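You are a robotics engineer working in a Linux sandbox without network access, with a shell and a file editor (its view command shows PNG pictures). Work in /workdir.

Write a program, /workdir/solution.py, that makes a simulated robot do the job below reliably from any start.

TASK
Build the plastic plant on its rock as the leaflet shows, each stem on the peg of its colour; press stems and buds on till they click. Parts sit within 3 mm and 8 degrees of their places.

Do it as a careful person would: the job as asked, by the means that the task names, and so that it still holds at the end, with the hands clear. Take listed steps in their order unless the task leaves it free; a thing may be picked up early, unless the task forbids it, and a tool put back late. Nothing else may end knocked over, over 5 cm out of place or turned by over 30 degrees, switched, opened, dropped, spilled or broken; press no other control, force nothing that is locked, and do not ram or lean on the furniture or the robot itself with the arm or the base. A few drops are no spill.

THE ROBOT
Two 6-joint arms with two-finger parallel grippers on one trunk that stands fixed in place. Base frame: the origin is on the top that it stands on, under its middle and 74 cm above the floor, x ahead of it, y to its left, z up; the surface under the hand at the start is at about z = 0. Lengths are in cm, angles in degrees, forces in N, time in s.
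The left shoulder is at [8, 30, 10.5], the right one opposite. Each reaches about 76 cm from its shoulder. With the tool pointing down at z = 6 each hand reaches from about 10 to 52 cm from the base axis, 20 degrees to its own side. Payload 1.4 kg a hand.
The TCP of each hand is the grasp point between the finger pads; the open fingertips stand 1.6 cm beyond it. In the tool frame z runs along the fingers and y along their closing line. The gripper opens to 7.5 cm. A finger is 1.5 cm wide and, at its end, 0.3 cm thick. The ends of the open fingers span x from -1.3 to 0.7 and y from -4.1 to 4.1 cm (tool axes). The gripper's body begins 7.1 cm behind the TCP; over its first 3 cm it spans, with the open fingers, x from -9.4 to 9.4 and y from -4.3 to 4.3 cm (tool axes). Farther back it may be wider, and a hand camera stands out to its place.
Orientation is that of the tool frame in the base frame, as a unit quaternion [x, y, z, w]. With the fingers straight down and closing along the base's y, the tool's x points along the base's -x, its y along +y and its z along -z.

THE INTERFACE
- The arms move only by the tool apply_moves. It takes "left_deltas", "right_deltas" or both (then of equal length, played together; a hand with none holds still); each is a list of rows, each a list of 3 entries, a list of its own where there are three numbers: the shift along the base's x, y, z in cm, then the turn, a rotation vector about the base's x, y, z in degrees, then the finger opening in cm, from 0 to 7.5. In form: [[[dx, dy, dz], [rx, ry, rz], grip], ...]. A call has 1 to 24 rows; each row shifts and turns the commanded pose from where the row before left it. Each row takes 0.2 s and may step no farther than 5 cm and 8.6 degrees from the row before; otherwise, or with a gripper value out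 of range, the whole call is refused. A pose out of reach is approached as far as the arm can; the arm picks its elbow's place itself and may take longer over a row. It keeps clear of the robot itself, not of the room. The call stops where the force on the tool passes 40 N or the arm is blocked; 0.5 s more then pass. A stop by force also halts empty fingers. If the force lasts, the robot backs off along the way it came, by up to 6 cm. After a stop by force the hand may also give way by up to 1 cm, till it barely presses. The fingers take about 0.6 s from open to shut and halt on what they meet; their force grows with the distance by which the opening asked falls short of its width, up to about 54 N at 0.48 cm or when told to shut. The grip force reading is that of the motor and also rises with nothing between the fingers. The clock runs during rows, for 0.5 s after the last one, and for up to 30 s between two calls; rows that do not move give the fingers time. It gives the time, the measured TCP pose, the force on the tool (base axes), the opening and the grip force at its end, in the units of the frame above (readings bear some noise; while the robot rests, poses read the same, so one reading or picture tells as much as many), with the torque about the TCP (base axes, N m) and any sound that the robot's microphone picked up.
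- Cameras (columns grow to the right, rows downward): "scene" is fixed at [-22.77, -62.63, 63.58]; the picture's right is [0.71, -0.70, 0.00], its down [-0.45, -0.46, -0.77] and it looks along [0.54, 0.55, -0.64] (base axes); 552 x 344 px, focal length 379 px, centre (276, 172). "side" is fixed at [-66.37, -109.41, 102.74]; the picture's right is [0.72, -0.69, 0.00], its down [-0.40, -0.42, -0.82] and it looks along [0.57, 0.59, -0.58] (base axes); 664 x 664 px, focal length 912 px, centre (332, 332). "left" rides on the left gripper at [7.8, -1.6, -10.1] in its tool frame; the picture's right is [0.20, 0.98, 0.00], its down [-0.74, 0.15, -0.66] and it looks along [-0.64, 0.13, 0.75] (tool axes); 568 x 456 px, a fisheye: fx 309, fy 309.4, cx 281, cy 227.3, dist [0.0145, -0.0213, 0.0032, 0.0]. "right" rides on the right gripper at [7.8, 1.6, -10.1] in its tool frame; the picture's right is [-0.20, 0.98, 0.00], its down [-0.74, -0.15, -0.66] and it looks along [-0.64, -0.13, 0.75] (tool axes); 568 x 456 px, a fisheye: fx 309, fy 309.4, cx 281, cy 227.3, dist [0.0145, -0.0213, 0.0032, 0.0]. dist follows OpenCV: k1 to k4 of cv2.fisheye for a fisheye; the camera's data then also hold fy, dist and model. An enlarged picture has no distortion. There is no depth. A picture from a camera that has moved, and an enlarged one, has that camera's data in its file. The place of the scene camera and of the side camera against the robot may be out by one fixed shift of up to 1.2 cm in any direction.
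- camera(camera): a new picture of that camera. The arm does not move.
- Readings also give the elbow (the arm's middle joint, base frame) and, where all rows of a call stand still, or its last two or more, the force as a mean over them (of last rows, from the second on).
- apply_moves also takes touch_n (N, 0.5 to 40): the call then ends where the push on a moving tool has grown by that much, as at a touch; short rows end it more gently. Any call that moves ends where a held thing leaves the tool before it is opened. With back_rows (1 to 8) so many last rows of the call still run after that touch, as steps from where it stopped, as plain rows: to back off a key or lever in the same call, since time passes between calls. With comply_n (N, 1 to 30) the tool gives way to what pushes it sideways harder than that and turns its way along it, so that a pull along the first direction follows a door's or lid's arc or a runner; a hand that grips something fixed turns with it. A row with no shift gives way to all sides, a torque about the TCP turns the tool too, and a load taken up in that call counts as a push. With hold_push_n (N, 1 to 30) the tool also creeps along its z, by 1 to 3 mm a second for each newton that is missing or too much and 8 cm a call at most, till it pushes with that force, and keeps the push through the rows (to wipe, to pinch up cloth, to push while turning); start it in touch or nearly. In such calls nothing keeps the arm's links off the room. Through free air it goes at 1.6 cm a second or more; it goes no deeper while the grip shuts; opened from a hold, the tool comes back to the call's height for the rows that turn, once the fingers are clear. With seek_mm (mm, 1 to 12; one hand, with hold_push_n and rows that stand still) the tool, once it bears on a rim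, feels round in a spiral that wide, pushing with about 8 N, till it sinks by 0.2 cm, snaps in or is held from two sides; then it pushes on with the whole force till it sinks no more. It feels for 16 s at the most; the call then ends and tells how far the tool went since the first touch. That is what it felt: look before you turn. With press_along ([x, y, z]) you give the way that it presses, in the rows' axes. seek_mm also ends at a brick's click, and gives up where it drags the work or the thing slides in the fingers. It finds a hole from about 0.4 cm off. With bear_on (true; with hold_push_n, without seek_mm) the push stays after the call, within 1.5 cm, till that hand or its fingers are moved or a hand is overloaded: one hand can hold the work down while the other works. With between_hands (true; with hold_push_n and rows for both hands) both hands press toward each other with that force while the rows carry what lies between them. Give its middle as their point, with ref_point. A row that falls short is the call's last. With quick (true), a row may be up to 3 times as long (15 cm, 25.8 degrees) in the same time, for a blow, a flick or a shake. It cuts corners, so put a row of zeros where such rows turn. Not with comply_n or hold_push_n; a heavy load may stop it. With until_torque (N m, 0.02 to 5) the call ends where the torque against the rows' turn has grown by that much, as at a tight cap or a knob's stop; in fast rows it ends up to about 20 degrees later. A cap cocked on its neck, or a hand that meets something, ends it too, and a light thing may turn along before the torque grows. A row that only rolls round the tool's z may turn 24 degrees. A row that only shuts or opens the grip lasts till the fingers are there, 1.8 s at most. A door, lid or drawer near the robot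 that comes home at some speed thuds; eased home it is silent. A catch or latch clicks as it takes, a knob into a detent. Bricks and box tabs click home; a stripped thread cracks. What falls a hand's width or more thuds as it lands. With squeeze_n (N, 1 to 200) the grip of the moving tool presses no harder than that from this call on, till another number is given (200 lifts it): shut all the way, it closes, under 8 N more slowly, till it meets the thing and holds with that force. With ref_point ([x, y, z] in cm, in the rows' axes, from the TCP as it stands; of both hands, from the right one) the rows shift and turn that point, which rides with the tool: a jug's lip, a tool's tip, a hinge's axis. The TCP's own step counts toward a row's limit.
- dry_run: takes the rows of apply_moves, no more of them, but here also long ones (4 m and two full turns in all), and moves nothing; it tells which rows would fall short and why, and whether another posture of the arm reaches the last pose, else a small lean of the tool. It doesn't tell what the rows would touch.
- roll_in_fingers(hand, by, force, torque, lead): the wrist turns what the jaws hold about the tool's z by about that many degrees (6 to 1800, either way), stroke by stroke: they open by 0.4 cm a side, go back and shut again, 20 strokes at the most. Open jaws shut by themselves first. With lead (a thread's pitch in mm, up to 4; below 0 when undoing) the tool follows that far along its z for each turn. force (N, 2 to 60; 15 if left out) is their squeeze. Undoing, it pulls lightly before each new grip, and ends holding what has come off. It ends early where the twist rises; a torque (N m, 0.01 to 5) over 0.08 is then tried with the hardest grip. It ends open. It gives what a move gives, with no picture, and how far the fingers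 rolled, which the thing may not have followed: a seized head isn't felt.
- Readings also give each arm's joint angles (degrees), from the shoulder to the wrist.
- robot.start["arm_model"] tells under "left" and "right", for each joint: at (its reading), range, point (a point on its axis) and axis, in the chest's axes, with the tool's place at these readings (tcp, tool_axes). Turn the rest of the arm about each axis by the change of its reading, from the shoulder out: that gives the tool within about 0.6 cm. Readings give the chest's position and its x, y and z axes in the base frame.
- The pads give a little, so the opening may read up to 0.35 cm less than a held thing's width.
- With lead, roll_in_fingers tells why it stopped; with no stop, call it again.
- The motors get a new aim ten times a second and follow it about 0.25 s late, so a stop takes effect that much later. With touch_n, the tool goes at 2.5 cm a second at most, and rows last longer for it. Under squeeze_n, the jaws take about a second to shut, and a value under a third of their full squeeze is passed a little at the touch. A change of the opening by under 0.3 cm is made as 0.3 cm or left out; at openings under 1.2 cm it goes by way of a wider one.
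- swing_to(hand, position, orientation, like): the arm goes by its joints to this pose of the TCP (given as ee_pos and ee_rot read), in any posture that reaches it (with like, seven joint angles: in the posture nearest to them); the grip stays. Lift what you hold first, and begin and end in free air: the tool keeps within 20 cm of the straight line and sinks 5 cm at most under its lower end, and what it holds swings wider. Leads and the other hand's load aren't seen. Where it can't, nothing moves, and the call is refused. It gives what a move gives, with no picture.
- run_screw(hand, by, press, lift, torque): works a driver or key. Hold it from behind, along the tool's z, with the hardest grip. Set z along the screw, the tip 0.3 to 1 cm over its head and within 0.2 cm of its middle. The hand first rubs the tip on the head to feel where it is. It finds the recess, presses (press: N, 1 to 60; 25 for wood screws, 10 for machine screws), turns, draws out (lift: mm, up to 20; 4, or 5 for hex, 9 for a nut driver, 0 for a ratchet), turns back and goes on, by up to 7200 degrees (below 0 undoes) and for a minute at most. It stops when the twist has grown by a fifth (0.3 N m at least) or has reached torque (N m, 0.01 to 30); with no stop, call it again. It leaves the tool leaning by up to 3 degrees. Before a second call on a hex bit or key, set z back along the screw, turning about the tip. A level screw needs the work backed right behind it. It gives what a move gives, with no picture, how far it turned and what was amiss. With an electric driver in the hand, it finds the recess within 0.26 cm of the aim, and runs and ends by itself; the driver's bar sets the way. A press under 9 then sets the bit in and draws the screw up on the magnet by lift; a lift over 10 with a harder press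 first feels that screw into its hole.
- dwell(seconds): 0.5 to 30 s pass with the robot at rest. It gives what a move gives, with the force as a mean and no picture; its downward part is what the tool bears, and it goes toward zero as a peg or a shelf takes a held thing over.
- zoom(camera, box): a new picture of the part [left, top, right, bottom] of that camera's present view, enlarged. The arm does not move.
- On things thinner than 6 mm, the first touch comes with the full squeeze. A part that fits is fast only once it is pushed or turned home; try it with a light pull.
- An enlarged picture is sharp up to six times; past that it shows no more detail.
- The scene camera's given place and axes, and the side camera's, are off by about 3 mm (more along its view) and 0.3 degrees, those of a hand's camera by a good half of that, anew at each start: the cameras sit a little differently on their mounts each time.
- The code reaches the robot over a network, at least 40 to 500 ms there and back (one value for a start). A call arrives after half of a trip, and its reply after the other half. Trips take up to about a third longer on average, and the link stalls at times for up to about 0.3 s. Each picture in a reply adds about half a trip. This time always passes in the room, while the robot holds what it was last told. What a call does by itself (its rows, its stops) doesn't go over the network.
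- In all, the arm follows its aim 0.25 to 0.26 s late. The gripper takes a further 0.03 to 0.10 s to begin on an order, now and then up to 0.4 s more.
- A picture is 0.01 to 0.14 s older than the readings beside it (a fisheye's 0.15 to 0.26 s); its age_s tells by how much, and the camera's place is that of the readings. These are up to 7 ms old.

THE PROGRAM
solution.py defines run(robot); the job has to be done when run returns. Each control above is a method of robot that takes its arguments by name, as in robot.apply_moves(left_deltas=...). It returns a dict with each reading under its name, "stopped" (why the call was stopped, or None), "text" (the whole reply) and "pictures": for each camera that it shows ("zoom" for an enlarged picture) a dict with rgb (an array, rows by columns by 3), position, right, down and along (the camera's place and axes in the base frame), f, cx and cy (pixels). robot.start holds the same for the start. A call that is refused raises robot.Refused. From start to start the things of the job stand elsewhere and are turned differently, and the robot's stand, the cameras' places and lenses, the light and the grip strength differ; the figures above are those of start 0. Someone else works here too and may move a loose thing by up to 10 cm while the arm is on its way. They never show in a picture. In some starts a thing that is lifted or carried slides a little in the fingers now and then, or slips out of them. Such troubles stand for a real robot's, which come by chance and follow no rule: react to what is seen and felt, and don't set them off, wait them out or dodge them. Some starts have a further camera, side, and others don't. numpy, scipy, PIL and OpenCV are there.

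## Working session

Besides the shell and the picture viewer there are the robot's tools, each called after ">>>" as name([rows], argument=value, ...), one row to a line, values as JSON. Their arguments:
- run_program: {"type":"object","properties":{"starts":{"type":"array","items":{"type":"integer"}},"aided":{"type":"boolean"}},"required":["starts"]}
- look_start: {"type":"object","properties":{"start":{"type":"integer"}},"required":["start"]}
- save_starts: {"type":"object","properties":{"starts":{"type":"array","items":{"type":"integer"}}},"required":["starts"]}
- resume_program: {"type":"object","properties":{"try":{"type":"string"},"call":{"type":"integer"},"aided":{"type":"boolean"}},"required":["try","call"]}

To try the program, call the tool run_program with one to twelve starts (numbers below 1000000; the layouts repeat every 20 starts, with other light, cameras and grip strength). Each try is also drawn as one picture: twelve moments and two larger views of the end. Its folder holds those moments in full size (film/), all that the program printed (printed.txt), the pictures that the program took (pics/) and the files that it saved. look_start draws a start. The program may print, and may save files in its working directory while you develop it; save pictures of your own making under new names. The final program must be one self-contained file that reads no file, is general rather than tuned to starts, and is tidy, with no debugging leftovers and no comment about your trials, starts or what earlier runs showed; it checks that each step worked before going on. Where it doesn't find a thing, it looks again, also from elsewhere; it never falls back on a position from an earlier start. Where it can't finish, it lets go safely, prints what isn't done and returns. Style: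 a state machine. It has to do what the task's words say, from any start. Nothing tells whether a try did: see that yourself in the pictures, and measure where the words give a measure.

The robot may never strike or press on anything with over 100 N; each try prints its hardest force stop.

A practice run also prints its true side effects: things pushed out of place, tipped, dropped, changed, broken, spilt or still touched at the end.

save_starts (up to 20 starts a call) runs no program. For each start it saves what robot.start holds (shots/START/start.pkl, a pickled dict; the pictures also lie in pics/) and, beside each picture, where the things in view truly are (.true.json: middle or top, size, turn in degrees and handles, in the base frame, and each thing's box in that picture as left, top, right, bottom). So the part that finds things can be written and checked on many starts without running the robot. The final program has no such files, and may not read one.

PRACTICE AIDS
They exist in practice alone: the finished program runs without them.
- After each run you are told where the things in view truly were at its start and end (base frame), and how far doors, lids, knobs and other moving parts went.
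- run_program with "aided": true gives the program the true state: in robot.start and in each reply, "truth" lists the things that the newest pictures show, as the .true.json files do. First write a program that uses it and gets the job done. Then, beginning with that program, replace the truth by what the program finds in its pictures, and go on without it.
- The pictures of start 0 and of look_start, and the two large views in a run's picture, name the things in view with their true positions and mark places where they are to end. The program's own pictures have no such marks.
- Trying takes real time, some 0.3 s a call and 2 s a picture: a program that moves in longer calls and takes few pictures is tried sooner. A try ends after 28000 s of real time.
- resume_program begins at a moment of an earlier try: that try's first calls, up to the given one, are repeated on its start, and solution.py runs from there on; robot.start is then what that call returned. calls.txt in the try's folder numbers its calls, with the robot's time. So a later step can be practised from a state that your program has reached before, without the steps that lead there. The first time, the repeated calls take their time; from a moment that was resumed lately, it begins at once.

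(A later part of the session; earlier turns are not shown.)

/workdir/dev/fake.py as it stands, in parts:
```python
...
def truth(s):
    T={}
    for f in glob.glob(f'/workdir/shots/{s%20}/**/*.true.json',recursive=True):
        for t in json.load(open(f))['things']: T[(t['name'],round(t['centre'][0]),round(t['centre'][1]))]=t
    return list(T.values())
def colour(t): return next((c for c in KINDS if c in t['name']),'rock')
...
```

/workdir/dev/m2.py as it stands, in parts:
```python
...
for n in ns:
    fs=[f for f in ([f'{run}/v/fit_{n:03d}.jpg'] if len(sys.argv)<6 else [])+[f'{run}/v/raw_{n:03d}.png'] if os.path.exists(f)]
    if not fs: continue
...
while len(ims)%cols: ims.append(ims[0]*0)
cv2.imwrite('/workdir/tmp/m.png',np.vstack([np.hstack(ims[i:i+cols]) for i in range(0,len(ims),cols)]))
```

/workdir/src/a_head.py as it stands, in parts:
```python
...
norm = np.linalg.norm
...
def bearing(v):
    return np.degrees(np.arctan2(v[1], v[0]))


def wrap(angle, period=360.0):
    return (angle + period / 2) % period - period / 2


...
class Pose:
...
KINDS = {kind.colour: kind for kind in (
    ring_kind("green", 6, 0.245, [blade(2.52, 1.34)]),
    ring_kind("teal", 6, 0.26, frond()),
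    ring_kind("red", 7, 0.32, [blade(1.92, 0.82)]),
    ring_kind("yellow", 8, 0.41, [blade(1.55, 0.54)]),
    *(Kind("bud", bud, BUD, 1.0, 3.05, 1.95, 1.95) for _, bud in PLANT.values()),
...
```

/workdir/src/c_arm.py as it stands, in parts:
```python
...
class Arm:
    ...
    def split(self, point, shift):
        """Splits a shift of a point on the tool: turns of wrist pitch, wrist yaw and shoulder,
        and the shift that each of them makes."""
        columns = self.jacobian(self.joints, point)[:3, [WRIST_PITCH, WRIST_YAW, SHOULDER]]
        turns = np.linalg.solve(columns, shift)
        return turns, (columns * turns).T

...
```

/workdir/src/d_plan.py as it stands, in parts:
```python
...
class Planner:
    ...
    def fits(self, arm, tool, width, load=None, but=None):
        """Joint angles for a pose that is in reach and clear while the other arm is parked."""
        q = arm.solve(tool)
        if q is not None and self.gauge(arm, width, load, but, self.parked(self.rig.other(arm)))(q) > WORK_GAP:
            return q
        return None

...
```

>>> run_program(starts=[0,1,2,3,4,5,6,7,8,10])

```text
start 0: the program ran to its end; ended at 79 s after 81 calls; force stops 0; side effects: none; picture: runs/021_start0/film.png
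truly, at the start (base frame, cm): cast rock base middle [33.0, -8.0, 1.4], turned -90.0 degrees; broad green leaf ring middle [45.0, 8.8, 1.3], turned 90.0 degrees; feathery teal leaf ring middle [45.0, 16.7, 1.3], turned 113.0 degrees; feathery teal leaf ring middle [36.0, 16.7, 1.3], turned 136.0 degrees; red leaf ring middle [33.7, -32.7, 1.3], turned 159.0 degrees; small yellow leaf ring middle [33.8, -40.7, 1.3], turned -178.0 degrees; broad green leaf ring middle [36.0, 24.6, 1.3], turned 101.0 degrees; broad green leaf ring middle [36.0, 8.8, 1.3], turned 124.0 degrees; feathery teal leaf ring middle [27.0, 24.6, 1.3], turned 147.0 degrees; feathery teal leaf ring middle [27.0, 16.7, 1.3], turned 170.0 degrees; red leaf ring middle [12.4, -42.7, 0.9], turned -158.0 degrees; small yellow leaf ring middle [33.8, -24.7, 1.3], turned -144.0 degrees; broad green leaf ring middle [27.0, 8.8, 1.3], turned 112.0 degrees; red leaf ring middle [26.6, -24.6, 1.3], turned 135.0 degrees; small yellow leaf ring middle [26.7, -32.7, 1.3], turned 158.0 degrees; black plant stem middle [46.0, -40.7, 6.3], turned -90.0 degrees
truly, at the end (base frame, cm): cast rock base middle [33.0, -8.0, 1.4], turned -90.0 degrees; broad green leaf ring middle [45.0, 8.8, 1.3], turned 90.0 degrees; feathery teal leaf ring middle [45.0, 16.7, 1.3], turned 113.0 degrees; feathery teal leaf ring middle [36.0, 16.7, 1.3], turned 136.0 degrees; red leaf ring middle [33.7, -32.7, 1.3], turned 159.0 degrees; small yellow leaf ring middle [33.8, -40.7, 1.3], turned -178.0 degrees; broad green leaf ring middle [36.0, 24.6, 1.3], turned 101.0 degrees; broad green leaf ring middle [36.0, 8.8, 1.3], turned 124.0 degrees; feathery teal leaf ring middle [27.0, 24.6, 1.3], turned 147.0 degrees; feathery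 teal leaf ring middle [27.0, 16.7, 1.3], turned 170.0 degrees; red leaf ring middle [12.4, -42.7, 0.9], turned -158.0 degrees; small yellow leaf ring middle [33.8, -24.7, 1.3], turned -144.0 degrees; broad green leaf ring middle [27.0, 8.8, 1.3], turned 112.0 degrees; red leaf ring middle [26.6, -24.6, 1.3], turned 135.0 degrees; small yellow leaf ring middle [26.7, -32.7, 1.3], turned 158.0 degrees; black plant stem middle [46.0, -40.7, 6.3], turned -90.0 degrees
20 of 20 pics 67 missing [] rocks [(0, 'r'), (1, 'r')]
real time 117 cpu 17

start 1: the program ran to its end; ended at 87 s after 85 calls; force stops 0; side effects: none; picture: runs/021_start1/film.png
truly, at the start (base frame, cm): cast rock base middle [33.3, -7.7, 1.4], turned -90.0 degrees; broad green leaf ring middle [45.4, 9.0, 1.3], turned 90.0 degrees; feathery teal leaf ring middle [45.4, 16.9, 1.3], turned 113.0 degrees; feathery teal leaf ring middle [36.4, 17.0, 1.3], turned 136.0 degrees; red leaf ring middle [33.8, -32.4, 1.3], turned 159.0 degrees; small yellow leaf ring middle [33.9, -40.4, 1.3], turned -178.0 degrees; broad green leaf ring middle [36.4, 24.9, 1.3], turned 101.0 degrees; broad green leaf ring middle [36.4, 9.1, 1.3], turned 124.0 degrees; feathery teal leaf ring middle [27.4, 24.9, 1.3], turned 147.0 degrees; feathery teal leaf ring middle [27.4, 17.0, 1.3], turned 170.0 degrees; red leaf ring middle [21.2, -50.6, 0.9], turned -130.0 degrees; small yellow leaf ring middle [34.0, -24.4, 1.3], turned -144.0 degrees; broad green leaf ring middle [27.4, 9.1, 1.3], turned 112.0 degrees; red leaf ring middle [26.8, -24.3, 1.3], turned 135.0 degrees; small yellow leaf ring middle [26.9, -32.4, 1.3], turned 158.0 degrees; black plant stem middle [46.1, -40.5, 6.3], turned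 -90.0 degrees
truly, at the end (base frame, cm): cast rock base middle [33.3, -7.7, 1.4], turned -90.0 degrees; broad green leaf ring middle [45.4, 9.0, 1.3], turned 90.0 degrees; feathery teal leaf ring middle [45.4, 16.9, 1.3], turned 113.0 degrees; feathery teal leaf ring middle [36.4, 17.0, 1.3], turned 136.0 degrees; red leaf ring middle [33.8, -32.4, 1.3], turned 159.0 degrees; small yellow leaf ring middle [33.9, -40.4, 1.3], turned -178.0 degrees; broad green leaf ring middle [36.4, 24.9, 1.3], turned 101.0 degrees; broad green leaf ring middle [36.4, 9.1, 1.3], turned 124.0 degrees; feathery teal leaf ring middle [27.4, 24.9, 1.3], turned 147.0 degrees; feathery teal leaf ring middle [27.4, 17.0, 1.3], turned 170.0 degrees; red leaf ring middle [21.2, -50.6, 0.9], turned -130.0 degrees; small yellow leaf ring middle [34.0, -24.4, 1.3], turned -144.0 degrees; broad green leaf ring middle [27.4, 9.1, 1.3], turned 112.0 degrees; red leaf ring middle [26.8, -24.3, 1.3], turned 135.0 degrees; small yellow leaf ring middle [26.9, -32.4, 1.3], turned 158.0 degrees; black plant stem middle [46.1, -40.5, 6.3], turned -90.0 degrees
20 of 20 pics 71 missing [] rocks []
real time 121 cpu 18

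start 2: the program ran to its end; ended at 88 s after 62 calls; force stops 0; side effects: none; picture: runs/021_start2/film.png
truly, at the start (base frame, cm): cast rock base middle [33.0, 2.0, 1.4], turned -90.0 degrees; broad green leaf ring middle [45.0, 18.8, 1.3], turned 90.0 degrees; feathery teal leaf ring middle [45.0, 26.7, 1.3], turned 113.0 degrees; feathery teal leaf ring middle [36.0, 26.7, 1.3], turned 136.0 degrees; red leaf ring middle [33.7, -22.7, 1.3], turned 159.0 degrees; small yellow leaf ring middle [33.8, -30.7, 1.3], turned -178.0 degrees; broad green leaf ring middle [36.0, 34.6, 1.3], turned 101.0 degrees; broad green leaf ring middle [36.0, 18.8, 1.3], turned 124.0 degrees; feathery teal leaf ring middle [27.0, 34.6, 1.3], turned 147.0 degrees; feathery teal leaf ring middle [27.0, 26.7, 1.3], turned 170.0 degrees; red leaf ring middle [15.5, -33.1, 0.9], turned -100.0 degrees; small yellow leaf ring middle [33.8, -14.7, 1.3], turned -144.0 degrees; broad green leaf ring middle [27.0, 18.8, 1.3], turned 112.0 degrees; red leaf ring middle [26.6, -14.6, 1.3], turned 135.0 degrees; small yellow leaf ring middle [26.7, -22.7, 1.3], turned 158.0 degrees; black plant stem middle [46.0, -30.7, 6.3], turned -90.0 degrees
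truly, at the end (base frame, cm): cast rock base middle [33.0, 2.0, 1.4], turned -90.0 degrees; broad green leaf ring middle [45.0, 18.8, 1.3], turned 90.0 degrees; feathery teal leaf ring middle [45.0, 26.7, 1.3], turned 113.0 degrees; feathery teal leaf ring middle [36.0, 26.7, 1.3], turned 136.0 degrees; red leaf ring middle [33.7, -22.7, 1.3], turned 159.0 degrees; small yellow leaf ring middle [33.8, -30.7, 1.3], turned -178.0 degrees; broad green leaf ring middle [36.0, 34.6, 1.3], turned 101.0 degrees; broad green leaf ring middle [36.0, 18.8, 1.3], turned 124.0 degrees; feathery teal leaf ring middle [27.0, 34.6, 1.3], turned 147.0 degrees; feathery teal leaf ring middle [27.0, 26.7, 1.3], turned 170.0 degrees; red leaf ring middle [15.5, -33.1, 0.9], turned -100.0 degrees; small yellow leaf ring middle [33.8, -14.7, 1.3], turned -144.0 degrees; broad green leaf ring middle [27.0, 18.8, 1.3], turned 112.0 degrees; red leaf ring middle [26.6, -14.6, 1.3], turned 135.0 degrees; small yellow leaf ring middle [26.7, -22.7, 1.3], turned 158.0 degrees; black plant stem middle [46.0, -30.7, 6.3], turned -90.0 degrees
20 of 20 pics 48 missing [] rocks [(0, 'l'), (0, 'r')]
real time 101 cpu 14

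start 3: the program ran to its end; ended at 72 s after 64 calls; force stops 0; side effects: none; picture: runs/021_start3/film.png
truly, at the start (base frame, cm): cast rock base middle [33.0, 2.0, 1.4], turned -90.0 degrees; broad green leaf ring middle [45.0, 18.8, 1.3], turned 90.0 degrees; feathery teal leaf ring middle [45.0, 26.7, 1.3], turned 113.0 degrees; feathery teal leaf ring middle [36.0, 26.7, 1.3], turned 136.0 degrees; red leaf ring middle [33.7, -22.7, 1.3], turned 159.0 degrees; small yellow leaf ring middle [33.8, -30.7, 1.3], turned -178.0 degrees; broad green leaf ring middle [36.0, 34.6, 1.3], turned 101.0 degrees; broad green leaf ring middle [36.0, 18.8, 1.3], turned 124.0 degrees; feathery teal leaf ring middle [27.0, 34.6, 1.3], turned 147.0 degrees; feathery teal leaf ring middle [27.0, 26.7, 1.3], turned 170.0 degrees; red leaf ring middle [16.2, -30.4, 0.9], turned -34.0 degrees; small yellow leaf ring middle [33.8, -14.7, 1.3], turned -144.0 degrees; broad green leaf ring middle [27.0, 18.8, 1.3], turned 112.0 degrees; red leaf ring middle [26.6, -14.6, 1.3], turned 135.0 degrees; small yellow leaf ring middle [26.7, -22.7, 1.3], turned 158.0 degrees; black plant stem middle [46.0, -30.7, 6.3], turned -90.0 degrees
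truly, at the end (base frame, cm): cast rock base middle [33.0, 2.0, 1.4], turned -90.0 degrees; broad green leaf ring middle [45.0, 18.8, 1.3], turned 90.0 degrees; feathery teal leaf ring middle [45.0, 26.7, 1.3], turned 113.0 degrees; feathery teal leaf ring middle [36.0, 26.7, 1.3], turned 136.0 degrees; red leaf ring middle [33.7, -22.7, 1.3], turned 159.0 degrees; small yellow leaf ring middle [33.8, -30.7, 1.3], turned -178.0 degrees; broad green leaf ring middle [36.0, 34.6, 1.3], turned 101.0 degrees; broad green leaf ring middle [36.0, 18.8, 1.3], turned 124.0 degrees; feathery teal leaf ring middle [27.0, 34.6, 1.3], turned 147.0 degrees; feathery teal leaf ring middle [27.0, 26.7, 1.3], turned 170.0 degrees; red leaf ring middle [16.2, -30.4, 0.9], turned -34.0 degrees; small yellow leaf ring middle [33.8, -14.7, 1.3], turned -144.0 degrees; broad green leaf ring middle [27.0, 18.8, 1.3], turned 112.0 degrees; red leaf ring middle [26.6, -14.6, 1.3], turned 135.0 degrees; small yellow leaf ring middle [26.7, -22.7, 1.3], turned 158.0 degrees; black plant stem middle [46.0, -30.7, 6.3], turned -90.0 degrees
20 of 20 pics 50 missing [] rocks [(0, 'l'), (0, 'r')]
real time 96 cpu 15

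start 4: the program ran to its end; ended at 85 s after 66 calls; force stops 0; side effects: none; picture: runs/021_start4/film.png
truly, at the start (base frame, cm): cast rock base middle [33.4, 2.4, 1.4], turned -90.0 degrees; broad green leaf ring middle [45.5, 19.1, 1.3], turned 90.0 degrees; feathery teal leaf ring middle [45.5, 27.0, 1.3], turned 113.0 degrees; feathery teal leaf ring middle [36.5, 27.0, 1.3], turned 136.0 degrees; red leaf ring middle [34.0, -22.3, 1.3], turned 159.0 degrees; small yellow leaf ring middle [34.1, -30.3, 1.3], turned -178.0 degrees; broad green leaf ring middle [36.6, 34.9, 1.3], turned 101.0 degrees; broad green leaf ring middle [36.5, 19.1, 1.3], turned 124.0 degrees; feathery teal leaf ring middle [27.6, 35.0, 1.3], turned 147.0 degrees; feathery teal leaf ring middle [27.5, 27.1, 1.3], turned 170.0 degrees; red leaf ring middle [25.3, -39.7, 0.9], turned -156.0 degrees; small yellow leaf ring middle [34.2, -14.3, 1.3], turned -144.0 degrees; broad green leaf ring middle [27.5, 19.2, 1.3], turned 112.0 degrees; red leaf ring middle [27.0, -14.2, 1.3], turned 135.0 degrees; small yellow leaf ring middle [27.0, -22.3, 1.3], turned 158.0 degrees; black plant stem middle [46.3, -30.4, 6.3], turned -90.0 degrees
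truly, at the end (base frame, cm): cast rock base middle [33.4, 2.4, 1.4], turned -90.0 degrees; broad green leaf ring middle [45.5, 19.1, 1.3], turned 90.0 degrees; feathery teal leaf ring middle [45.5, 27.0, 1.3], turned 113.0 degrees; feathery teal leaf ring middle [36.5, 27.0, 1.3], turned 136.0 degrees; red leaf ring middle [34.0, -22.3, 1.3], turned 159.0 degrees; small yellow leaf ring middle [34.1, -30.3, 1.3], turned -178.0 degrees; broad green leaf ring middle [36.6, 34.9, 1.3], turned 101.0 degrees; broad green leaf ring middle [36.5, 19.1, 1.3], turned 124.0 degrees; feathery teal leaf ring middle [27.6, 35.0, 1.3], turned 147.0 degrees; feathery teal leaf ring middle [27.5, 27.1, 1.3], turned 170.0 degrees; red leaf ring middle [25.3, -39.7, 0.9], turned -156.0 degrees; small yellow leaf ring middle [34.2, -14.3, 1.3], turned -144.0 degrees; broad green leaf ring middle [27.5, 19.2, 1.3], turned 112.0 degrees; red leaf ring middle [27.0, -14.2, 1.3], turned 135.0 degrees; small yellow leaf ring middle [27.0, -22.3, 1.3], turned 158.0 degrees; black plant stem middle [46.3, -30.4, 6.3], turned -90.0 degrees
20 of 20 pics 52 missing [] rocks [(0, 'l'), (0, 'r')]
real time 101 cpu 15

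start 5: the program ran to its end; ended at 73 s after 71 calls; force stops 0; side effects: none; picture: runs/021_start5/film.png
truly, at the start (base frame, cm): cast rock base middle [33.0, -8.0, 1.4], turned -90.0 degrees; broad green leaf ring middle [45.0, 8.8, 1.3], turned 90.0 degrees; feathery teal leaf ring middle [45.0, 16.7, 1.3], turned 113.0 degrees; feathery teal leaf ring middle [36.0, 16.7, 1.3], turned 136.0 degrees; red leaf ring middle [33.7, -32.7, 1.3], turned 159.0 degrees; small yellow leaf ring middle [33.8, -40.7, 1.3], turned -178.0 degrees; broad green leaf ring middle [36.0, 24.6, 1.3], turned 101.0 degrees; broad green leaf ring middle [36.0, 8.8, 1.3], turned 124.0 degrees; feathery teal leaf ring middle [27.0, 24.6, 1.3], turned 147.0 degrees; feathery teal leaf ring middle [27.0, 16.7, 1.3], turned 170.0 degrees; red leaf ring middle [11.4, -41.2, 0.9], turned 61.0 degrees; small yellow leaf ring middle [33.8, -24.7, 1.3], turned -144.0 degrees; broad green leaf ring middle [27.0, 8.8, 1.3], turned 112.0 degrees; red leaf ring middle [26.6, -24.6, 1.3], turned 135.0 degrees; small yellow leaf ring middle [26.7, -32.7, 1.3], turned 158.0 degrees; black plant stem middle [46.0, -40.7, 6.3], turned -90.0 degrees
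truly, at the end (base frame, cm): cast rock base middle [33.0, -8.0, 1.4], turned -90.0 degrees; broad green leaf ring middle [45.0, 8.8, 1.3], turned 90.0 degrees; feathery teal leaf ring middle [45.0, 16.7, 1.3], turned 113.0 degrees; feathery teal leaf ring middle [36.0, 16.7, 1.3], turned 136.0 degrees; red leaf ring middle [33.7, -32.7, 1.3], turned 159.0 degrees; small yellow leaf ring middle [33.8, -40.7, 1.3], turned -178.0 degrees; broad green leaf ring middle [36.0, 24.6, 1.3], turned 101.0 degrees; broad green leaf ring middle [36.0, 8.8, 1.3], turned 124.0 degrees; feathery teal leaf ring middle [27.0, 24.6, 1.3], turned 147.0 degrees; feathery teal leaf ring middle [27.0, 16.7, 1.3], turned 170.0 degrees; red leaf ring middle [11.4, -41.2, 0.9], turned 61.0 degrees; small yellow leaf ring middle [33.8, -24.7, 1.3], turned -144.0 degrees; broad green leaf ring middle [27.0, 8.8, 1.3], turned 112.0 degrees; red leaf ring middle [26.6, -24.6, 1.3], turned 135.0 degrees; small yellow leaf ring middle [26.7, -32.7, 1.3], turned 158.0 degrees; black plant stem middle [46.0, -40.7, 6.3], turned -90.0 degrees
20 of 20 pics 57 missing [] rocks [(0, 'r')]
real time 98 cpu 15

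start 6: the program ran to its end; ended at 73 s after 50 calls; force stops 0; side effects: none; picture: runs/021_start6/film.png
truly, at the start (base frame, cm): cast rock base middle [33.0, 22.0, 1.4], turned -90.0 degrees; broad green leaf ring middle [45.0, 38.8, 1.3], turned 90.0 degrees; feathery teal leaf ring middle [45.0, 46.7, 1.3], turned 113.0 degrees; feathery teal leaf ring middle [36.0, 46.7, 1.3], turned 136.0 degrees; red leaf ring middle [33.7, -2.7, 1.3], turned 159.0 degrees; small yellow leaf ring middle [33.8, -10.7, 1.3], turned -178.0 degrees; broad green leaf ring middle [36.0, 54.6, 1.3], turned 101.0 degrees; broad green leaf ring middle [36.0, 38.8, 1.3], turned 124.0 degrees; feathery teal leaf ring middle [27.0, 54.6, 1.3], turned 147.0 degrees; feathery teal leaf ring middle [27.0, 46.7, 1.3], turned 170.0 degrees; red leaf ring middle [9.8, -12.0, 0.9], turned 20.0 degrees; small yellow leaf ring middle [33.8, 5.3, 1.3], turned -144.0 degrees; broad green leaf ring middle [27.0, 38.8, 1.3], turned 112.0 degrees; red leaf ring middle [26.6, 5.4, 1.3], turned 135.0 degrees; small yellow leaf ring middle [26.7, -2.7, 1.3], turned 158.0 degrees; black plant stem middle [46.0, -10.7, 6.3], turned -90.0 degrees
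truly, at the end (base frame, cm): cast rock base middle [33.0, 22.0, 1.4], turned -90.0 degrees; broad green leaf ring middle [45.0, 38.8, 1.3], turned 90.0 degrees; feathery teal leaf ring middle [45.0, 46.7, 1.3], turned 113.0 degrees; feathery teal leaf ring middle [36.0, 46.7, 1.3], turned 136.0 degrees; red leaf ring middle [33.7, -2.7, 1.3], turned 159.0 degrees; small yellow leaf ring middle [33.8, -10.7, 1.3], turned -178.0 degrees; broad green leaf ring middle [36.0, 54.6, 1.3], turned 101.0 degrees; broad green leaf ring middle [36.0, 38.8, 1.3], turned 124.0 degrees; feathery teal leaf ring middle [27.0, 54.6, 1.3], turned 147.0 degrees; feathery teal leaf ring middle [27.0, 46.7, 1.3], turned 170.0 degrees; red leaf ring middle [9.8, -12.0, 0.9], turned 20.0 degrees; small yellow leaf ring middle [33.8, 5.3, 1.3], turned -144.0 degrees; broad green leaf ring middle [27.0, 38.8, 1.3], turned 112.0 degrees; red leaf ring middle [26.6, 5.4, 1.3], turned 135.0 degrees; small yellow leaf ring middle [26.7, -2.7, 1.3], turned 158.0 degrees; black plant stem middle [46.0, -10.7, 6.3], turned -90.0 degrees
20 of 20 pics 36 missing [] rocks [(0, 'l'), (0, 'r'), (1, 'l'), (2, 'l')]
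real time 85 cpu 12

start 7: the program ran to its end; ended at 91 s after 60 calls; force stops 0; side effects: none; picture: runs/021_start7/film.png
truly, at the start (base frame, cm): cast rock base middle [33.0, -3.0, 1.4], turned -90.0 degrees; broad green leaf ring middle [45.0, 13.8, 1.3], turned 90.0 degrees; feathery teal leaf ring middle [45.0, 21.7, 1.3], turned 113.0 degrees; feathery teal leaf ring middle [36.0, 21.7, 1.3], turned 136.0 degrees; red leaf ring middle [33.7, -27.7, 1.3], turned 159.0 degrees; small yellow leaf ring middle [33.8, -35.7, 1.3], turned -178.0 degrees; broad green leaf ring middle [36.0, 29.6, 1.3], turned 101.0 degrees; broad green leaf ring middle [36.0, 13.8, 1.3], turned 124.0 degrees; feathery teal leaf ring middle [27.0, 29.6, 1.3], turned 147.0 degrees; feathery teal leaf ring middle [27.0, 21.7, 1.3], turned 170.0 degrees; red leaf ring middle [26.5, -41.7, 1.0], turned -149.0 degrees; small yellow leaf ring middle [33.8, -19.7, 1.3], turned -144.0 degrees; broad green leaf ring middle [27.0, 13.8, 1.3], turned 112.0 degrees; red leaf ring middle [26.6, -19.6, 1.3], turned 135.0 degrees; small yellow leaf ring middle [26.7, -27.7, 1.3], turned 158.0 degrees; black plant stem middle [46.0, -35.7, 6.3], turned -90.0 degrees
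truly, at the end (base frame, cm): cast rock base middle [33.0, -3.0, 1.4], turned -90.0 degrees; broad green leaf ring middle [45.0, 13.8, 1.3], turned 90.0 degrees; feathery teal leaf ring middle [45.0, 21.7, 1.3], turned 113.0 degrees; feathery teal leaf ring middle [36.0, 21.7, 1.3], turned 136.0 degrees; red leaf ring middle [33.7, -27.7, 1.3], turned 159.0 degrees; small yellow leaf ring middle [33.8, -35.7, 1.3], turned -178.0 degrees; broad green leaf ring middle [36.0, 29.6, 1.3], turned 101.0 degrees; broad green leaf ring middle [36.0, 13.8, 1.3], turned 124.0 degrees; feathery teal leaf ring middle [27.0, 29.6, 1.3], turned 147.0 degrees; feathery teal leaf ring middle [27.0, 21.7, 1.3], turned 170.0 degrees; red leaf ring middle [26.5, -41.7, 1.0], turned -149.0 degrees; small yellow leaf ring middle [33.8, -19.7, 1.3], turned -144.0 degrees; broad green leaf ring middle [27.0, 13.8, 1.3], turned 112.0 degrees; red leaf ring middle [26.6, -19.6, 1.3], turned 135.0 degrees; small yellow leaf ring middle [26.7, -27.7, 1.3], turned 158.0 degrees; black plant stem middle [46.0, -35.7, 6.3], turned -90.0 degrees
20 of 20 pics 46 missing [] rocks [(0, 'r')]
real time 99 cpu 14

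start 8: the program ran to its end; ended at 66 s after 63 calls; force stops 0; side effects: none; picture: runs/021_start8/film.png
truly, at the start (base frame, cm): cast rock base middle [33.0, 2.0, 1.4], turned -90.0 degrees; broad green leaf ring middle [45.0, 18.8, 1.3], turned 90.0 degrees; feathery teal leaf ring middle [45.0, 26.7, 1.3], turned 113.0 degrees; feathery teal leaf ring middle [36.0, 26.7, 1.3], turned 136.0 degrees; red leaf ring middle [33.7, -22.7, 1.3], turned 159.0 degrees; small yellow leaf ring middle [33.8, -30.7, 1.3], turned -178.0 degrees; broad green leaf ring middle [36.0, 34.6, 1.3], turned 101.0 degrees; broad green leaf ring middle [36.0, 18.8, 1.3], turned 124.0 degrees; feathery teal leaf ring middle [27.0, 34.6, 1.3], turned 147.0 degrees; feathery teal leaf ring middle [27.0, 26.7, 1.3], turned 170.0 degrees; red leaf ring middle [17.9, -39.5, 0.9], turned 59.0 degrees; small yellow leaf ring middle [33.8, -14.7, 1.3], turned -144.0 degrees; broad green leaf ring middle [27.0, 18.8, 1.3], turned 112.0 degrees; red leaf ring middle [26.6, -14.6, 1.3], turned 135.0 degrees; small yellow leaf ring middle [26.7, -22.7, 1.3], turned 158.0 degrees; black plant stem middle [46.0, -30.7, 6.3], turned -90.0 degrees
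truly, at the end (base frame, cm): cast rock base middle [33.0, 2.0, 1.4], turned -90.0 degrees; broad green leaf ring middle [45.0, 18.8, 1.3], turned 90.0 degrees; feathery teal leaf ring middle [45.0, 26.7, 1.3], turned 113.0 degrees; feathery teal leaf ring middle [36.0, 26.7, 1.3], turned 136.0 degrees; red leaf ring middle [33.7, -22.7, 1.3], turned 159.0 degrees; small yellow leaf ring middle [33.8, -30.7, 1.3], turned -178.0 degrees; broad green leaf ring middle [36.0, 34.6, 1.3], turned 101.0 degrees; broad green leaf ring middle [36.0, 18.8, 1.3], turned 124.0 degrees; feathery teal leaf ring middle [27.0, 34.6, 1.3], turned 147.0 degrees; feathery teal leaf ring middle [27.0, 26.7, 1.3], turned 170.0 degrees; red leaf ring middle [17.9, -39.5, 0.9], turned 59.0 degrees; small yellow leaf ring middle [33.8, -14.7, 1.3], turned -144.0 degrees; broad green leaf ring middle [27.0, 18.8, 1.3], turned 112.0 degrees; red leaf ring middle [26.6, -14.6, 1.3], turned 135.0 degrees; small yellow leaf ring middle [26.7, -22.7, 1.3], turned 158.0 degrees; black plant stem middle [46.0, -30.7, 6.3], turned -90.0 degrees
20 of 20 pics 49 missing [] rocks [(0, 'l'), (0, 'r')]
real time 90 cpu 14

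start 10: the program ran to its end; ended at 75 s after 61 calls; force stops 0; side effects: none; picture: runs/021_start10/film.png
truly, at the start (base frame, cm): cast rock base middle [33.0, 2.0, 1.4], turned -90.0 degrees; broad green leaf ring middle [45.0, 18.8, 1.3], turned 90.0 degrees; feathery teal leaf ring middle [45.0, 26.7, 1.3], turned 113.0 degrees; feathery teal leaf ring middle [36.0, 26.7, 1.3], turned 136.0 degrees; red leaf ring middle [33.7, -22.7, 1.3], turned 159.0 degrees; small yellow leaf ring middle [33.8, -30.7, 1.3], turned -178.0 degrees; broad green leaf ring middle [36.0, 34.6, 1.3], turned 101.0 degrees; broad green leaf ring middle [36.0, 18.8, 1.3], turned 124.0 degrees; feathery teal leaf ring middle [27.0, 34.6, 1.3], turned 147.0 degrees; feathery teal leaf ring middle [27.0, 26.7, 1.3], turned 170.0 degrees; red leaf ring middle [16.4, -37.0, 0.9], turned -12.0 degrees; small yellow leaf ring middle [33.8, -14.7, 1.3], turned -144.0 degrees; broad green leaf ring middle [27.0, 18.8, 1.3], turned 112.0 degrees; red leaf ring middle [26.6, -14.6, 1.3], turned 135.0 degrees; small yellow leaf ring middle [26.7, -22.7, 1.3], turned 158.0 degrees; black plant stem middle [46.0, -30.7, 6.3], turned -90.0 degrees
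truly, at the end (base frame, cm): cast rock base middle [33.0, 2.0, 1.4], turned -90.0 degrees; broad green leaf ring middle [45.0, 18.8, 1.3], turned 90.0 degrees; feathery teal leaf ring middle [45.0, 26.7, 1.3], turned 113.0 degrees; feathery teal leaf ring middle [36.0, 26.7, 1.3], turned 136.0 degrees; red leaf ring middle [33.7, -22.7, 1.3], turned 159.0 degrees; small yellow leaf ring middle [33.8, -30.7, 1.3], turned -178.0 degrees; broad green leaf ring middle [36.0, 34.6, 1.3], turned 101.0 degrees; broad green leaf ring middle [36.0, 18.8, 1.3], turned 124.0 degrees; feathery teal leaf ring middle [27.0, 34.6, 1.3], turned 147.0 degrees; feathery teal leaf ring middle [27.0, 26.7, 1.3], turned 170.0 degrees; red leaf ring middle [16.4, -37.0, 0.9], turned -12.0 degrees; small yellow leaf ring middle [33.8, -14.7, 1.3], turned -144.0 degrees; broad green leaf ring middle [27.0, 18.8, 1.3], turned 112.0 degrees; red leaf ring middle [26.6, -14.6, 1.3], turned 135.0 degrees; small yellow leaf ring middle [26.7, -22.7, 1.3], turned 158.0 degrees; black plant stem middle [46.0, -30.7, 6.3], turned -90.0 degrees
20 of 20 pics 47 missing [] rocks [(0, 'l'), (0, 'r')]
real time 92 cpu 14
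```

```bash
cd /workdir && cat > dev/sv.py <<'E'
from fake import *
for run in sorted(glob.glob(f'/workdir/runs/{sys.argv[1]}_*'),key=lambda r:int(r.split('start')[1])):
    s=int(run.split('start')[1]); rec=pickle.load(open(run+'/survey.pkl','rb')); T=truth(s); ry=[t for t in T if colour(t)=='rock'][0]['centre']
    E={'left':[],'right':[]}; oth=[]; rocks=[]
    for i,side,n0,n1,off,rock,parts in rec:
        if rock: rocks.append(f'{side[0]}{i}{rock[0][:2]-ry[:2]}{bearing(rock[1][:,0])+90:.1f}')
        for c,p,R in parts:
            k=KINDS[c]
            if k.period:
                t=min((t for t in T if colour(t)==c),key=lambda t:norm(p[:2]-t['centre'][:2])); E[side].append([*(p[:2]-t['centre'][:2]),wrap(bearing(R[:,0])-t['yaw'],k.period)])
                if Pose(p,R).tilt>1 or norm(E[side][-1][:2])>3.5: oth.append(f'!{c}{p}t{Pose(p,R).tilt:.0f}')
            else: oth.append(f'{c[:3]}{p[:2]-[0,ry[1]]}'+(f't{Pose(p,R).tilt:.0f}y{bearing(R[:,2]):.0f}' if Pose(p,R).tilt>1 else ''))
    print(s,*[f'{k[0]}: {np.median(v,0)} max{norm(np.array(v)[:,:2],axis=1).max():.1f}' for k,v in E.items() if v],'|',*rocks,'\n   ',*oth)
E
cd dev; python3 sv.py 021; python3 - <<'E'
import pickle
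rec=pickle.load(open('/workdir/runs/021_start1/survey.pkl','rb'))
print([(r[0],r[1][0],r[2],r[3]) for r in rec])
L=pickle.load(open('/workdir/runs/021_start1/fits.pkl','rb'))
print([(l['n'],l['colour'][:3],round(l['q'],2)) for l in L])
E
```

```text
0 l: [ 0.  -0.2 -0.8] max0.9 | r0[2.  1.3]-1.1 r1[ 0.9 -0.9]0.5 
    bro[ 48.8 -16.3] pin[ 41.3 -28.2]t80y-33 pur[ 41.  -21.2]t80y-41 whi[ 57.9 -18.8] bla[ 48.  -34.1] ora[36. -1.]t81y163
1 l: [ 0.2 -1.2 -0.5] max1.9 | 
    ora[32.7 -2.9]t82y45 bro[ 47.2 -16.7] pur[ 41.8 -20.9] whi[ 48.2 -24.8] bla[ 44.8 -31.7] pin[ 39.  -28.3]
2 l: [ 0.5 -0.1 -2.1] max2.1 r: [-0.6 -0.2  1.1] max0.6 | l0[-0.1 -0. ]-2.1 r0[-0.1 -0.1]1.2 
    pur[ 41.1 -22.7]t79y102 whi[51.9 17. ] bla[ 46.6 -32.3] bro[ 46.3 -16.4] ora[ 40.6 -34.2] pin[ 40.5 -28.5]
3 l: [0.1 1.5 2.7] max2.9 r: [-2.3  0.7  3.5] max2.9 | l0[0.7 1.5]2.6 r0[-0.8  0.6]3.4 
    pur[ 41.7 -18.5] whi[ 47.4 -14.4] bla[ 47.3 -31.3] bro[ 46.4 -15.2] ora[ 41.4 -33.4] pin[ 39.7 -31.5]t77y86
4 l: [ 0.2  0.4 -0.2] max1.4 r: [-1.1 -1.1  1.1] max1.8 | l0[0.1 0.5]-0.2 r0[-0.4 -0.3]1.3 
    bro[ 46.6 -16.4] pur[ 40.5 -20. ] bla[ 46.6 -32.3] ora[ 40.7 -34.2] pin[ 41.  -28.6]t81y-87 whi[ 46.5 -24.4]
5 l: [ 0.5 -0.4  1.2] max1.6 | r0[-1.  -1.4]-2.2 
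    ora[32.8 -2.1]t82y45 bro[ 43.9 -18.3] pur[ 38.  -21.8] whi[ 43.8 -18.3] bla[ 44.  -32.7] pin[ 37.8 -28.8]t85y-93
6 l: [ 0.1  0.7 -2.3] max2.7 r: [-2.8  1.7  2.5] max4.0 | l0[0.8 0.2]-2.4 r0[-1.4  1.5]2.8 l1[-0.6  0. ]-2.2 l2[-0.8 -1.1]-1.2 
    bla[ 45.4 -32.5] bro[ 46.1 -16.8] ora[ 39.4 -34. ] pin[ 39.6 -28.3] pur[ 39.2 -21.8]t82y-48 whi[ 45.8 -24.6] !green[33.2 57.5  0.4]t0 !teal[33.  47.4  0.6]t18 !teal[23.7 54.9  0.6]t16
7 l: [-0.1 -1.2 -1. ] max2.6 | r0[2.1 1.6]-3.4 
    !red[ 25.  -42.6   1. ]t29 bro[ 45.7 -18.9] ora[31.7 -3. ]t82y46 whi[51.8 21.9] bla[ 46.8 -33. ] pin[ 42.4 -27.2]t80y74 pur[ 41.2 -20.2]
8 l: [ 0.4 -0.4  0.6] max1.7 r: [-1.1  3.   4.8] max4.5 | l0[ 0.4 -0.7]0.7 r0[-1.   2.4]4.6 
    bro[ 47.  -17.8] whi[ 47.  -25.9] !teal[24.4 30.3  0.4]t0 bla[ 47.8 -29.2] ora[ 41.9 -31.5] pin[ 41.4 -25.7] pur[ 43.7 -19.3]t83y-139
10 l: [ 0.1 -0.2  0.8] max1.0 r: [ 3.3  7.7 -8.8] max17.0 | l0[ 0.2 -0.2]0.9 r0[-0.6 -1. ]4.1 
    bro[ 46.7 -17.1] whi[26.8 13.3] !teal[33.  50.5  0.7]t20 bla[ 47.6 -32.5] ora[ 41.8 -34.7] pin[ 41.4 -28.8] pur[ 39.7 -22.3]t83y-12
[(0, 'l', 1, 31), (0, 'r', 32, 45), (1, 'l', 46, 55), (1, 'r', 56, 60), (2, 'l', 61, 61), (2, 'r', 62, 64), (3, 'l', 65, 65), (3, 'r', 66, 67), (4, 'l', 68, 68), (4, 'r', 69, 71)]
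[(2, 'gre', 1.0), (3, 'gre', 0.97), (4, 'gre', 0.99), (5, 'gre', 0.99), (6, 'red', 0.86), (7, 'red', 0.9), (8, 'red', 0.95), (9, 'tea', 0.06), (10, 'tea', 0.89), (11, 'tea', 0.88), (12, 'tea', 0.91), (13, 'tea', 0.92), (14, 'yel', 0.93), (15, 'yel', 0.92), (16, 'yel', 0.91), (17, 'bla', 0.18), (18, 'bla', 0.11), (19, 'bla', 0.1), (20, 'ora', 0.97), (21, 'pin', 0.27), (22, 'pin', 0.26), (23, 'pin', 0.23), (24, 'pin', 0.22), (25, 'pin', 0.25), (26, 'pin', 0.35), (27, 'whi', 0.55), (28, 'whi', 0.36), (29, 'whi', 0.55), (30, 'whi', 0.56), (30, 'bla', 0.34), (30, 'bro', 0.44), (31, 'whi', 0.34), (31, 'bla', 0.53), (31, 'bro', 0.69), (33, 'bla', 0.12), (34, 'bla', 0.11), (35, 'bla', 0.28), (36, 'bro', 0.95), (37, 'pin', 0.41), (38, 'pin', 0.21), (39, 'pin', 0.6), (40, 'pin', 0.44), (41, 'pur', 1.0), (42, 'whi', 0.49), (43, 'whi', 0.98), (44, 'whi', 0.28), (44, 'bla', 0.12), (44, 'bro', 1.0), (45, 'whi', 0.34), (45, 'bla', 0.5), (45, 'bro', 0.35), (47, 'bla', 0.34), (48, 'bla', 0.35), (49, 'bla', 0.32), (50, 'pin', 0.39), (51, 'pin', 0.26), (52, 'pin', 0.35), (53, 'pin', 0.24), (54, 'pin', 0.37), (55, 'pin', 0.27), (57, 'bla', 0.98), (58, 'pin', 0.92), (59, 'whi', 0.38), (59, 'bla', 0.18), (59, 'bro', 0.41), (60, 'whi', 0.63), (60, 'bla', 0.23), (60, 'bro', 0.28), (63, 'whi', 0.03), (63, 'bla', 0.31), (63, 'bro', 0.41), (64, 'whi', 0.6), (64, 'bla', 0.38), (64, 'bro', 0.37), (67, 'whi', 0.44), (67, 'bla', 0.48), (67, 'bro', 0.4), (70, 'whi', 0.45), (70, 'bla', 0.44), (70, 'bro', 0.32), (71, 'whi', 0.53), (71, 'bla', 0.21), (71, 'bro', 0.34)]
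```

```bash
cd /workdir && cat > dev/m3.py <<'E'
import sys,glob,cv2,numpy as np,os
# usage: m3.py cols size RUN:start:n,n,n-n ...   (r suffix on n = raw)
cols,S=int(sys.argv[1]),int(sys.argv[2]); ims=[]
for a in sys.argv[3:]:
    r,s,ns=a.split(':'); run=glob.glob(f'/workdir/runs/{int(r):03d}_start{s}')[0]
    for t in ns.split(','):
        raw=t.endswith('r'); b=t.rstrip('r').split('-')
        for n in range(int(b[0]),int(b[-1])+1):
            fs=[f for f in ([] if raw else [f'{run}/v/fit_{n:03d}.jpg'])+[f'{run}/v/raw_{n:03d}.png'] if os.path.exists(f)]
            if not fs: continue
            im=cv2.imread(fs[0]); k=S/max(im.shape[:2]); im=cv2.resize(im,None,fx=k,fy=k,interpolation=cv2.INTER_AREA)
            o=np.zeros((S,S,3),np.uint8); o[:im.shape[0],:im.shape[1]]=im[:S,:S]
            cv2.putText(o,f's{s} #{n}',(3,S-6),0,.5,(0,255,255),1); ims.append(o)
while len(ims)%cols: ims.append(ims[0]*0)
cv2.imwrite('/workdir/tmp/m.png',np.vstack([np.hstack(ims[i:i+cols]) for i in range(0,len(ims),cols)]))
E
python3 - <<'E'
import pickle
for s in (0,2,3,5,7,10,6):
    L=pickle.load(open(f'/workdir/runs/021_start{s}/fits.pkl','rb'))
    print(s,[(l['n'],l['colour'][:3],round(l['q'],2)) for l in L if l['q']>=.6 and (l['q']<.85 or l['colour']=='orange') and l['reach']!=2.0])
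E
python3 dev/m3.py 5 340 21:1:1,20,27,30,31,32,39,43,44,45
```

```text
0 [(7, 'red', 0.83), (44, 'whi', 0.63), (54, 'ora', 0.61)]
2 [(7, 'red', 0.79), (7, 'red', 0.79), (9, 'tea', 0.82), (10, 'tea', 0.84), (22, 'whi', 0.63), (27, 'tea', 0.79), (27, 'tea', 0.77), (31, 'ora', 1.0)]
3 [(6, 'red', 0.71), (6, 'red', 0.71), (8, 'tea', 0.8), (9, 'tea', 0.82), (20, 'whi', 0.66), (28, 'tea', 0.78), (28, 'tea', 0.66), (29, 'tea', 0.8), (35, 'ora', 1.0)]
5 [(6, 'red', 0.82), (8, 'red', 0.85), (20, 'ora', 0.91)]
7 [(7, 'red', 0.83), (12, 'tea', 0.85), (18, 'ora', 0.61), (22, 'whi', 0.66)]
10 [(13, 'yel', 0.83), (23, 'whi', 0.7), (26, 'tea', 0.61), (30, 'ora', 1.0)]
6 [(12, 'ora', 0.95), (21, 'tea', 0.7), (22, 'tea', 0.73), (23, 'tea', 0.73), (23, 'tea', 0.84)]
```

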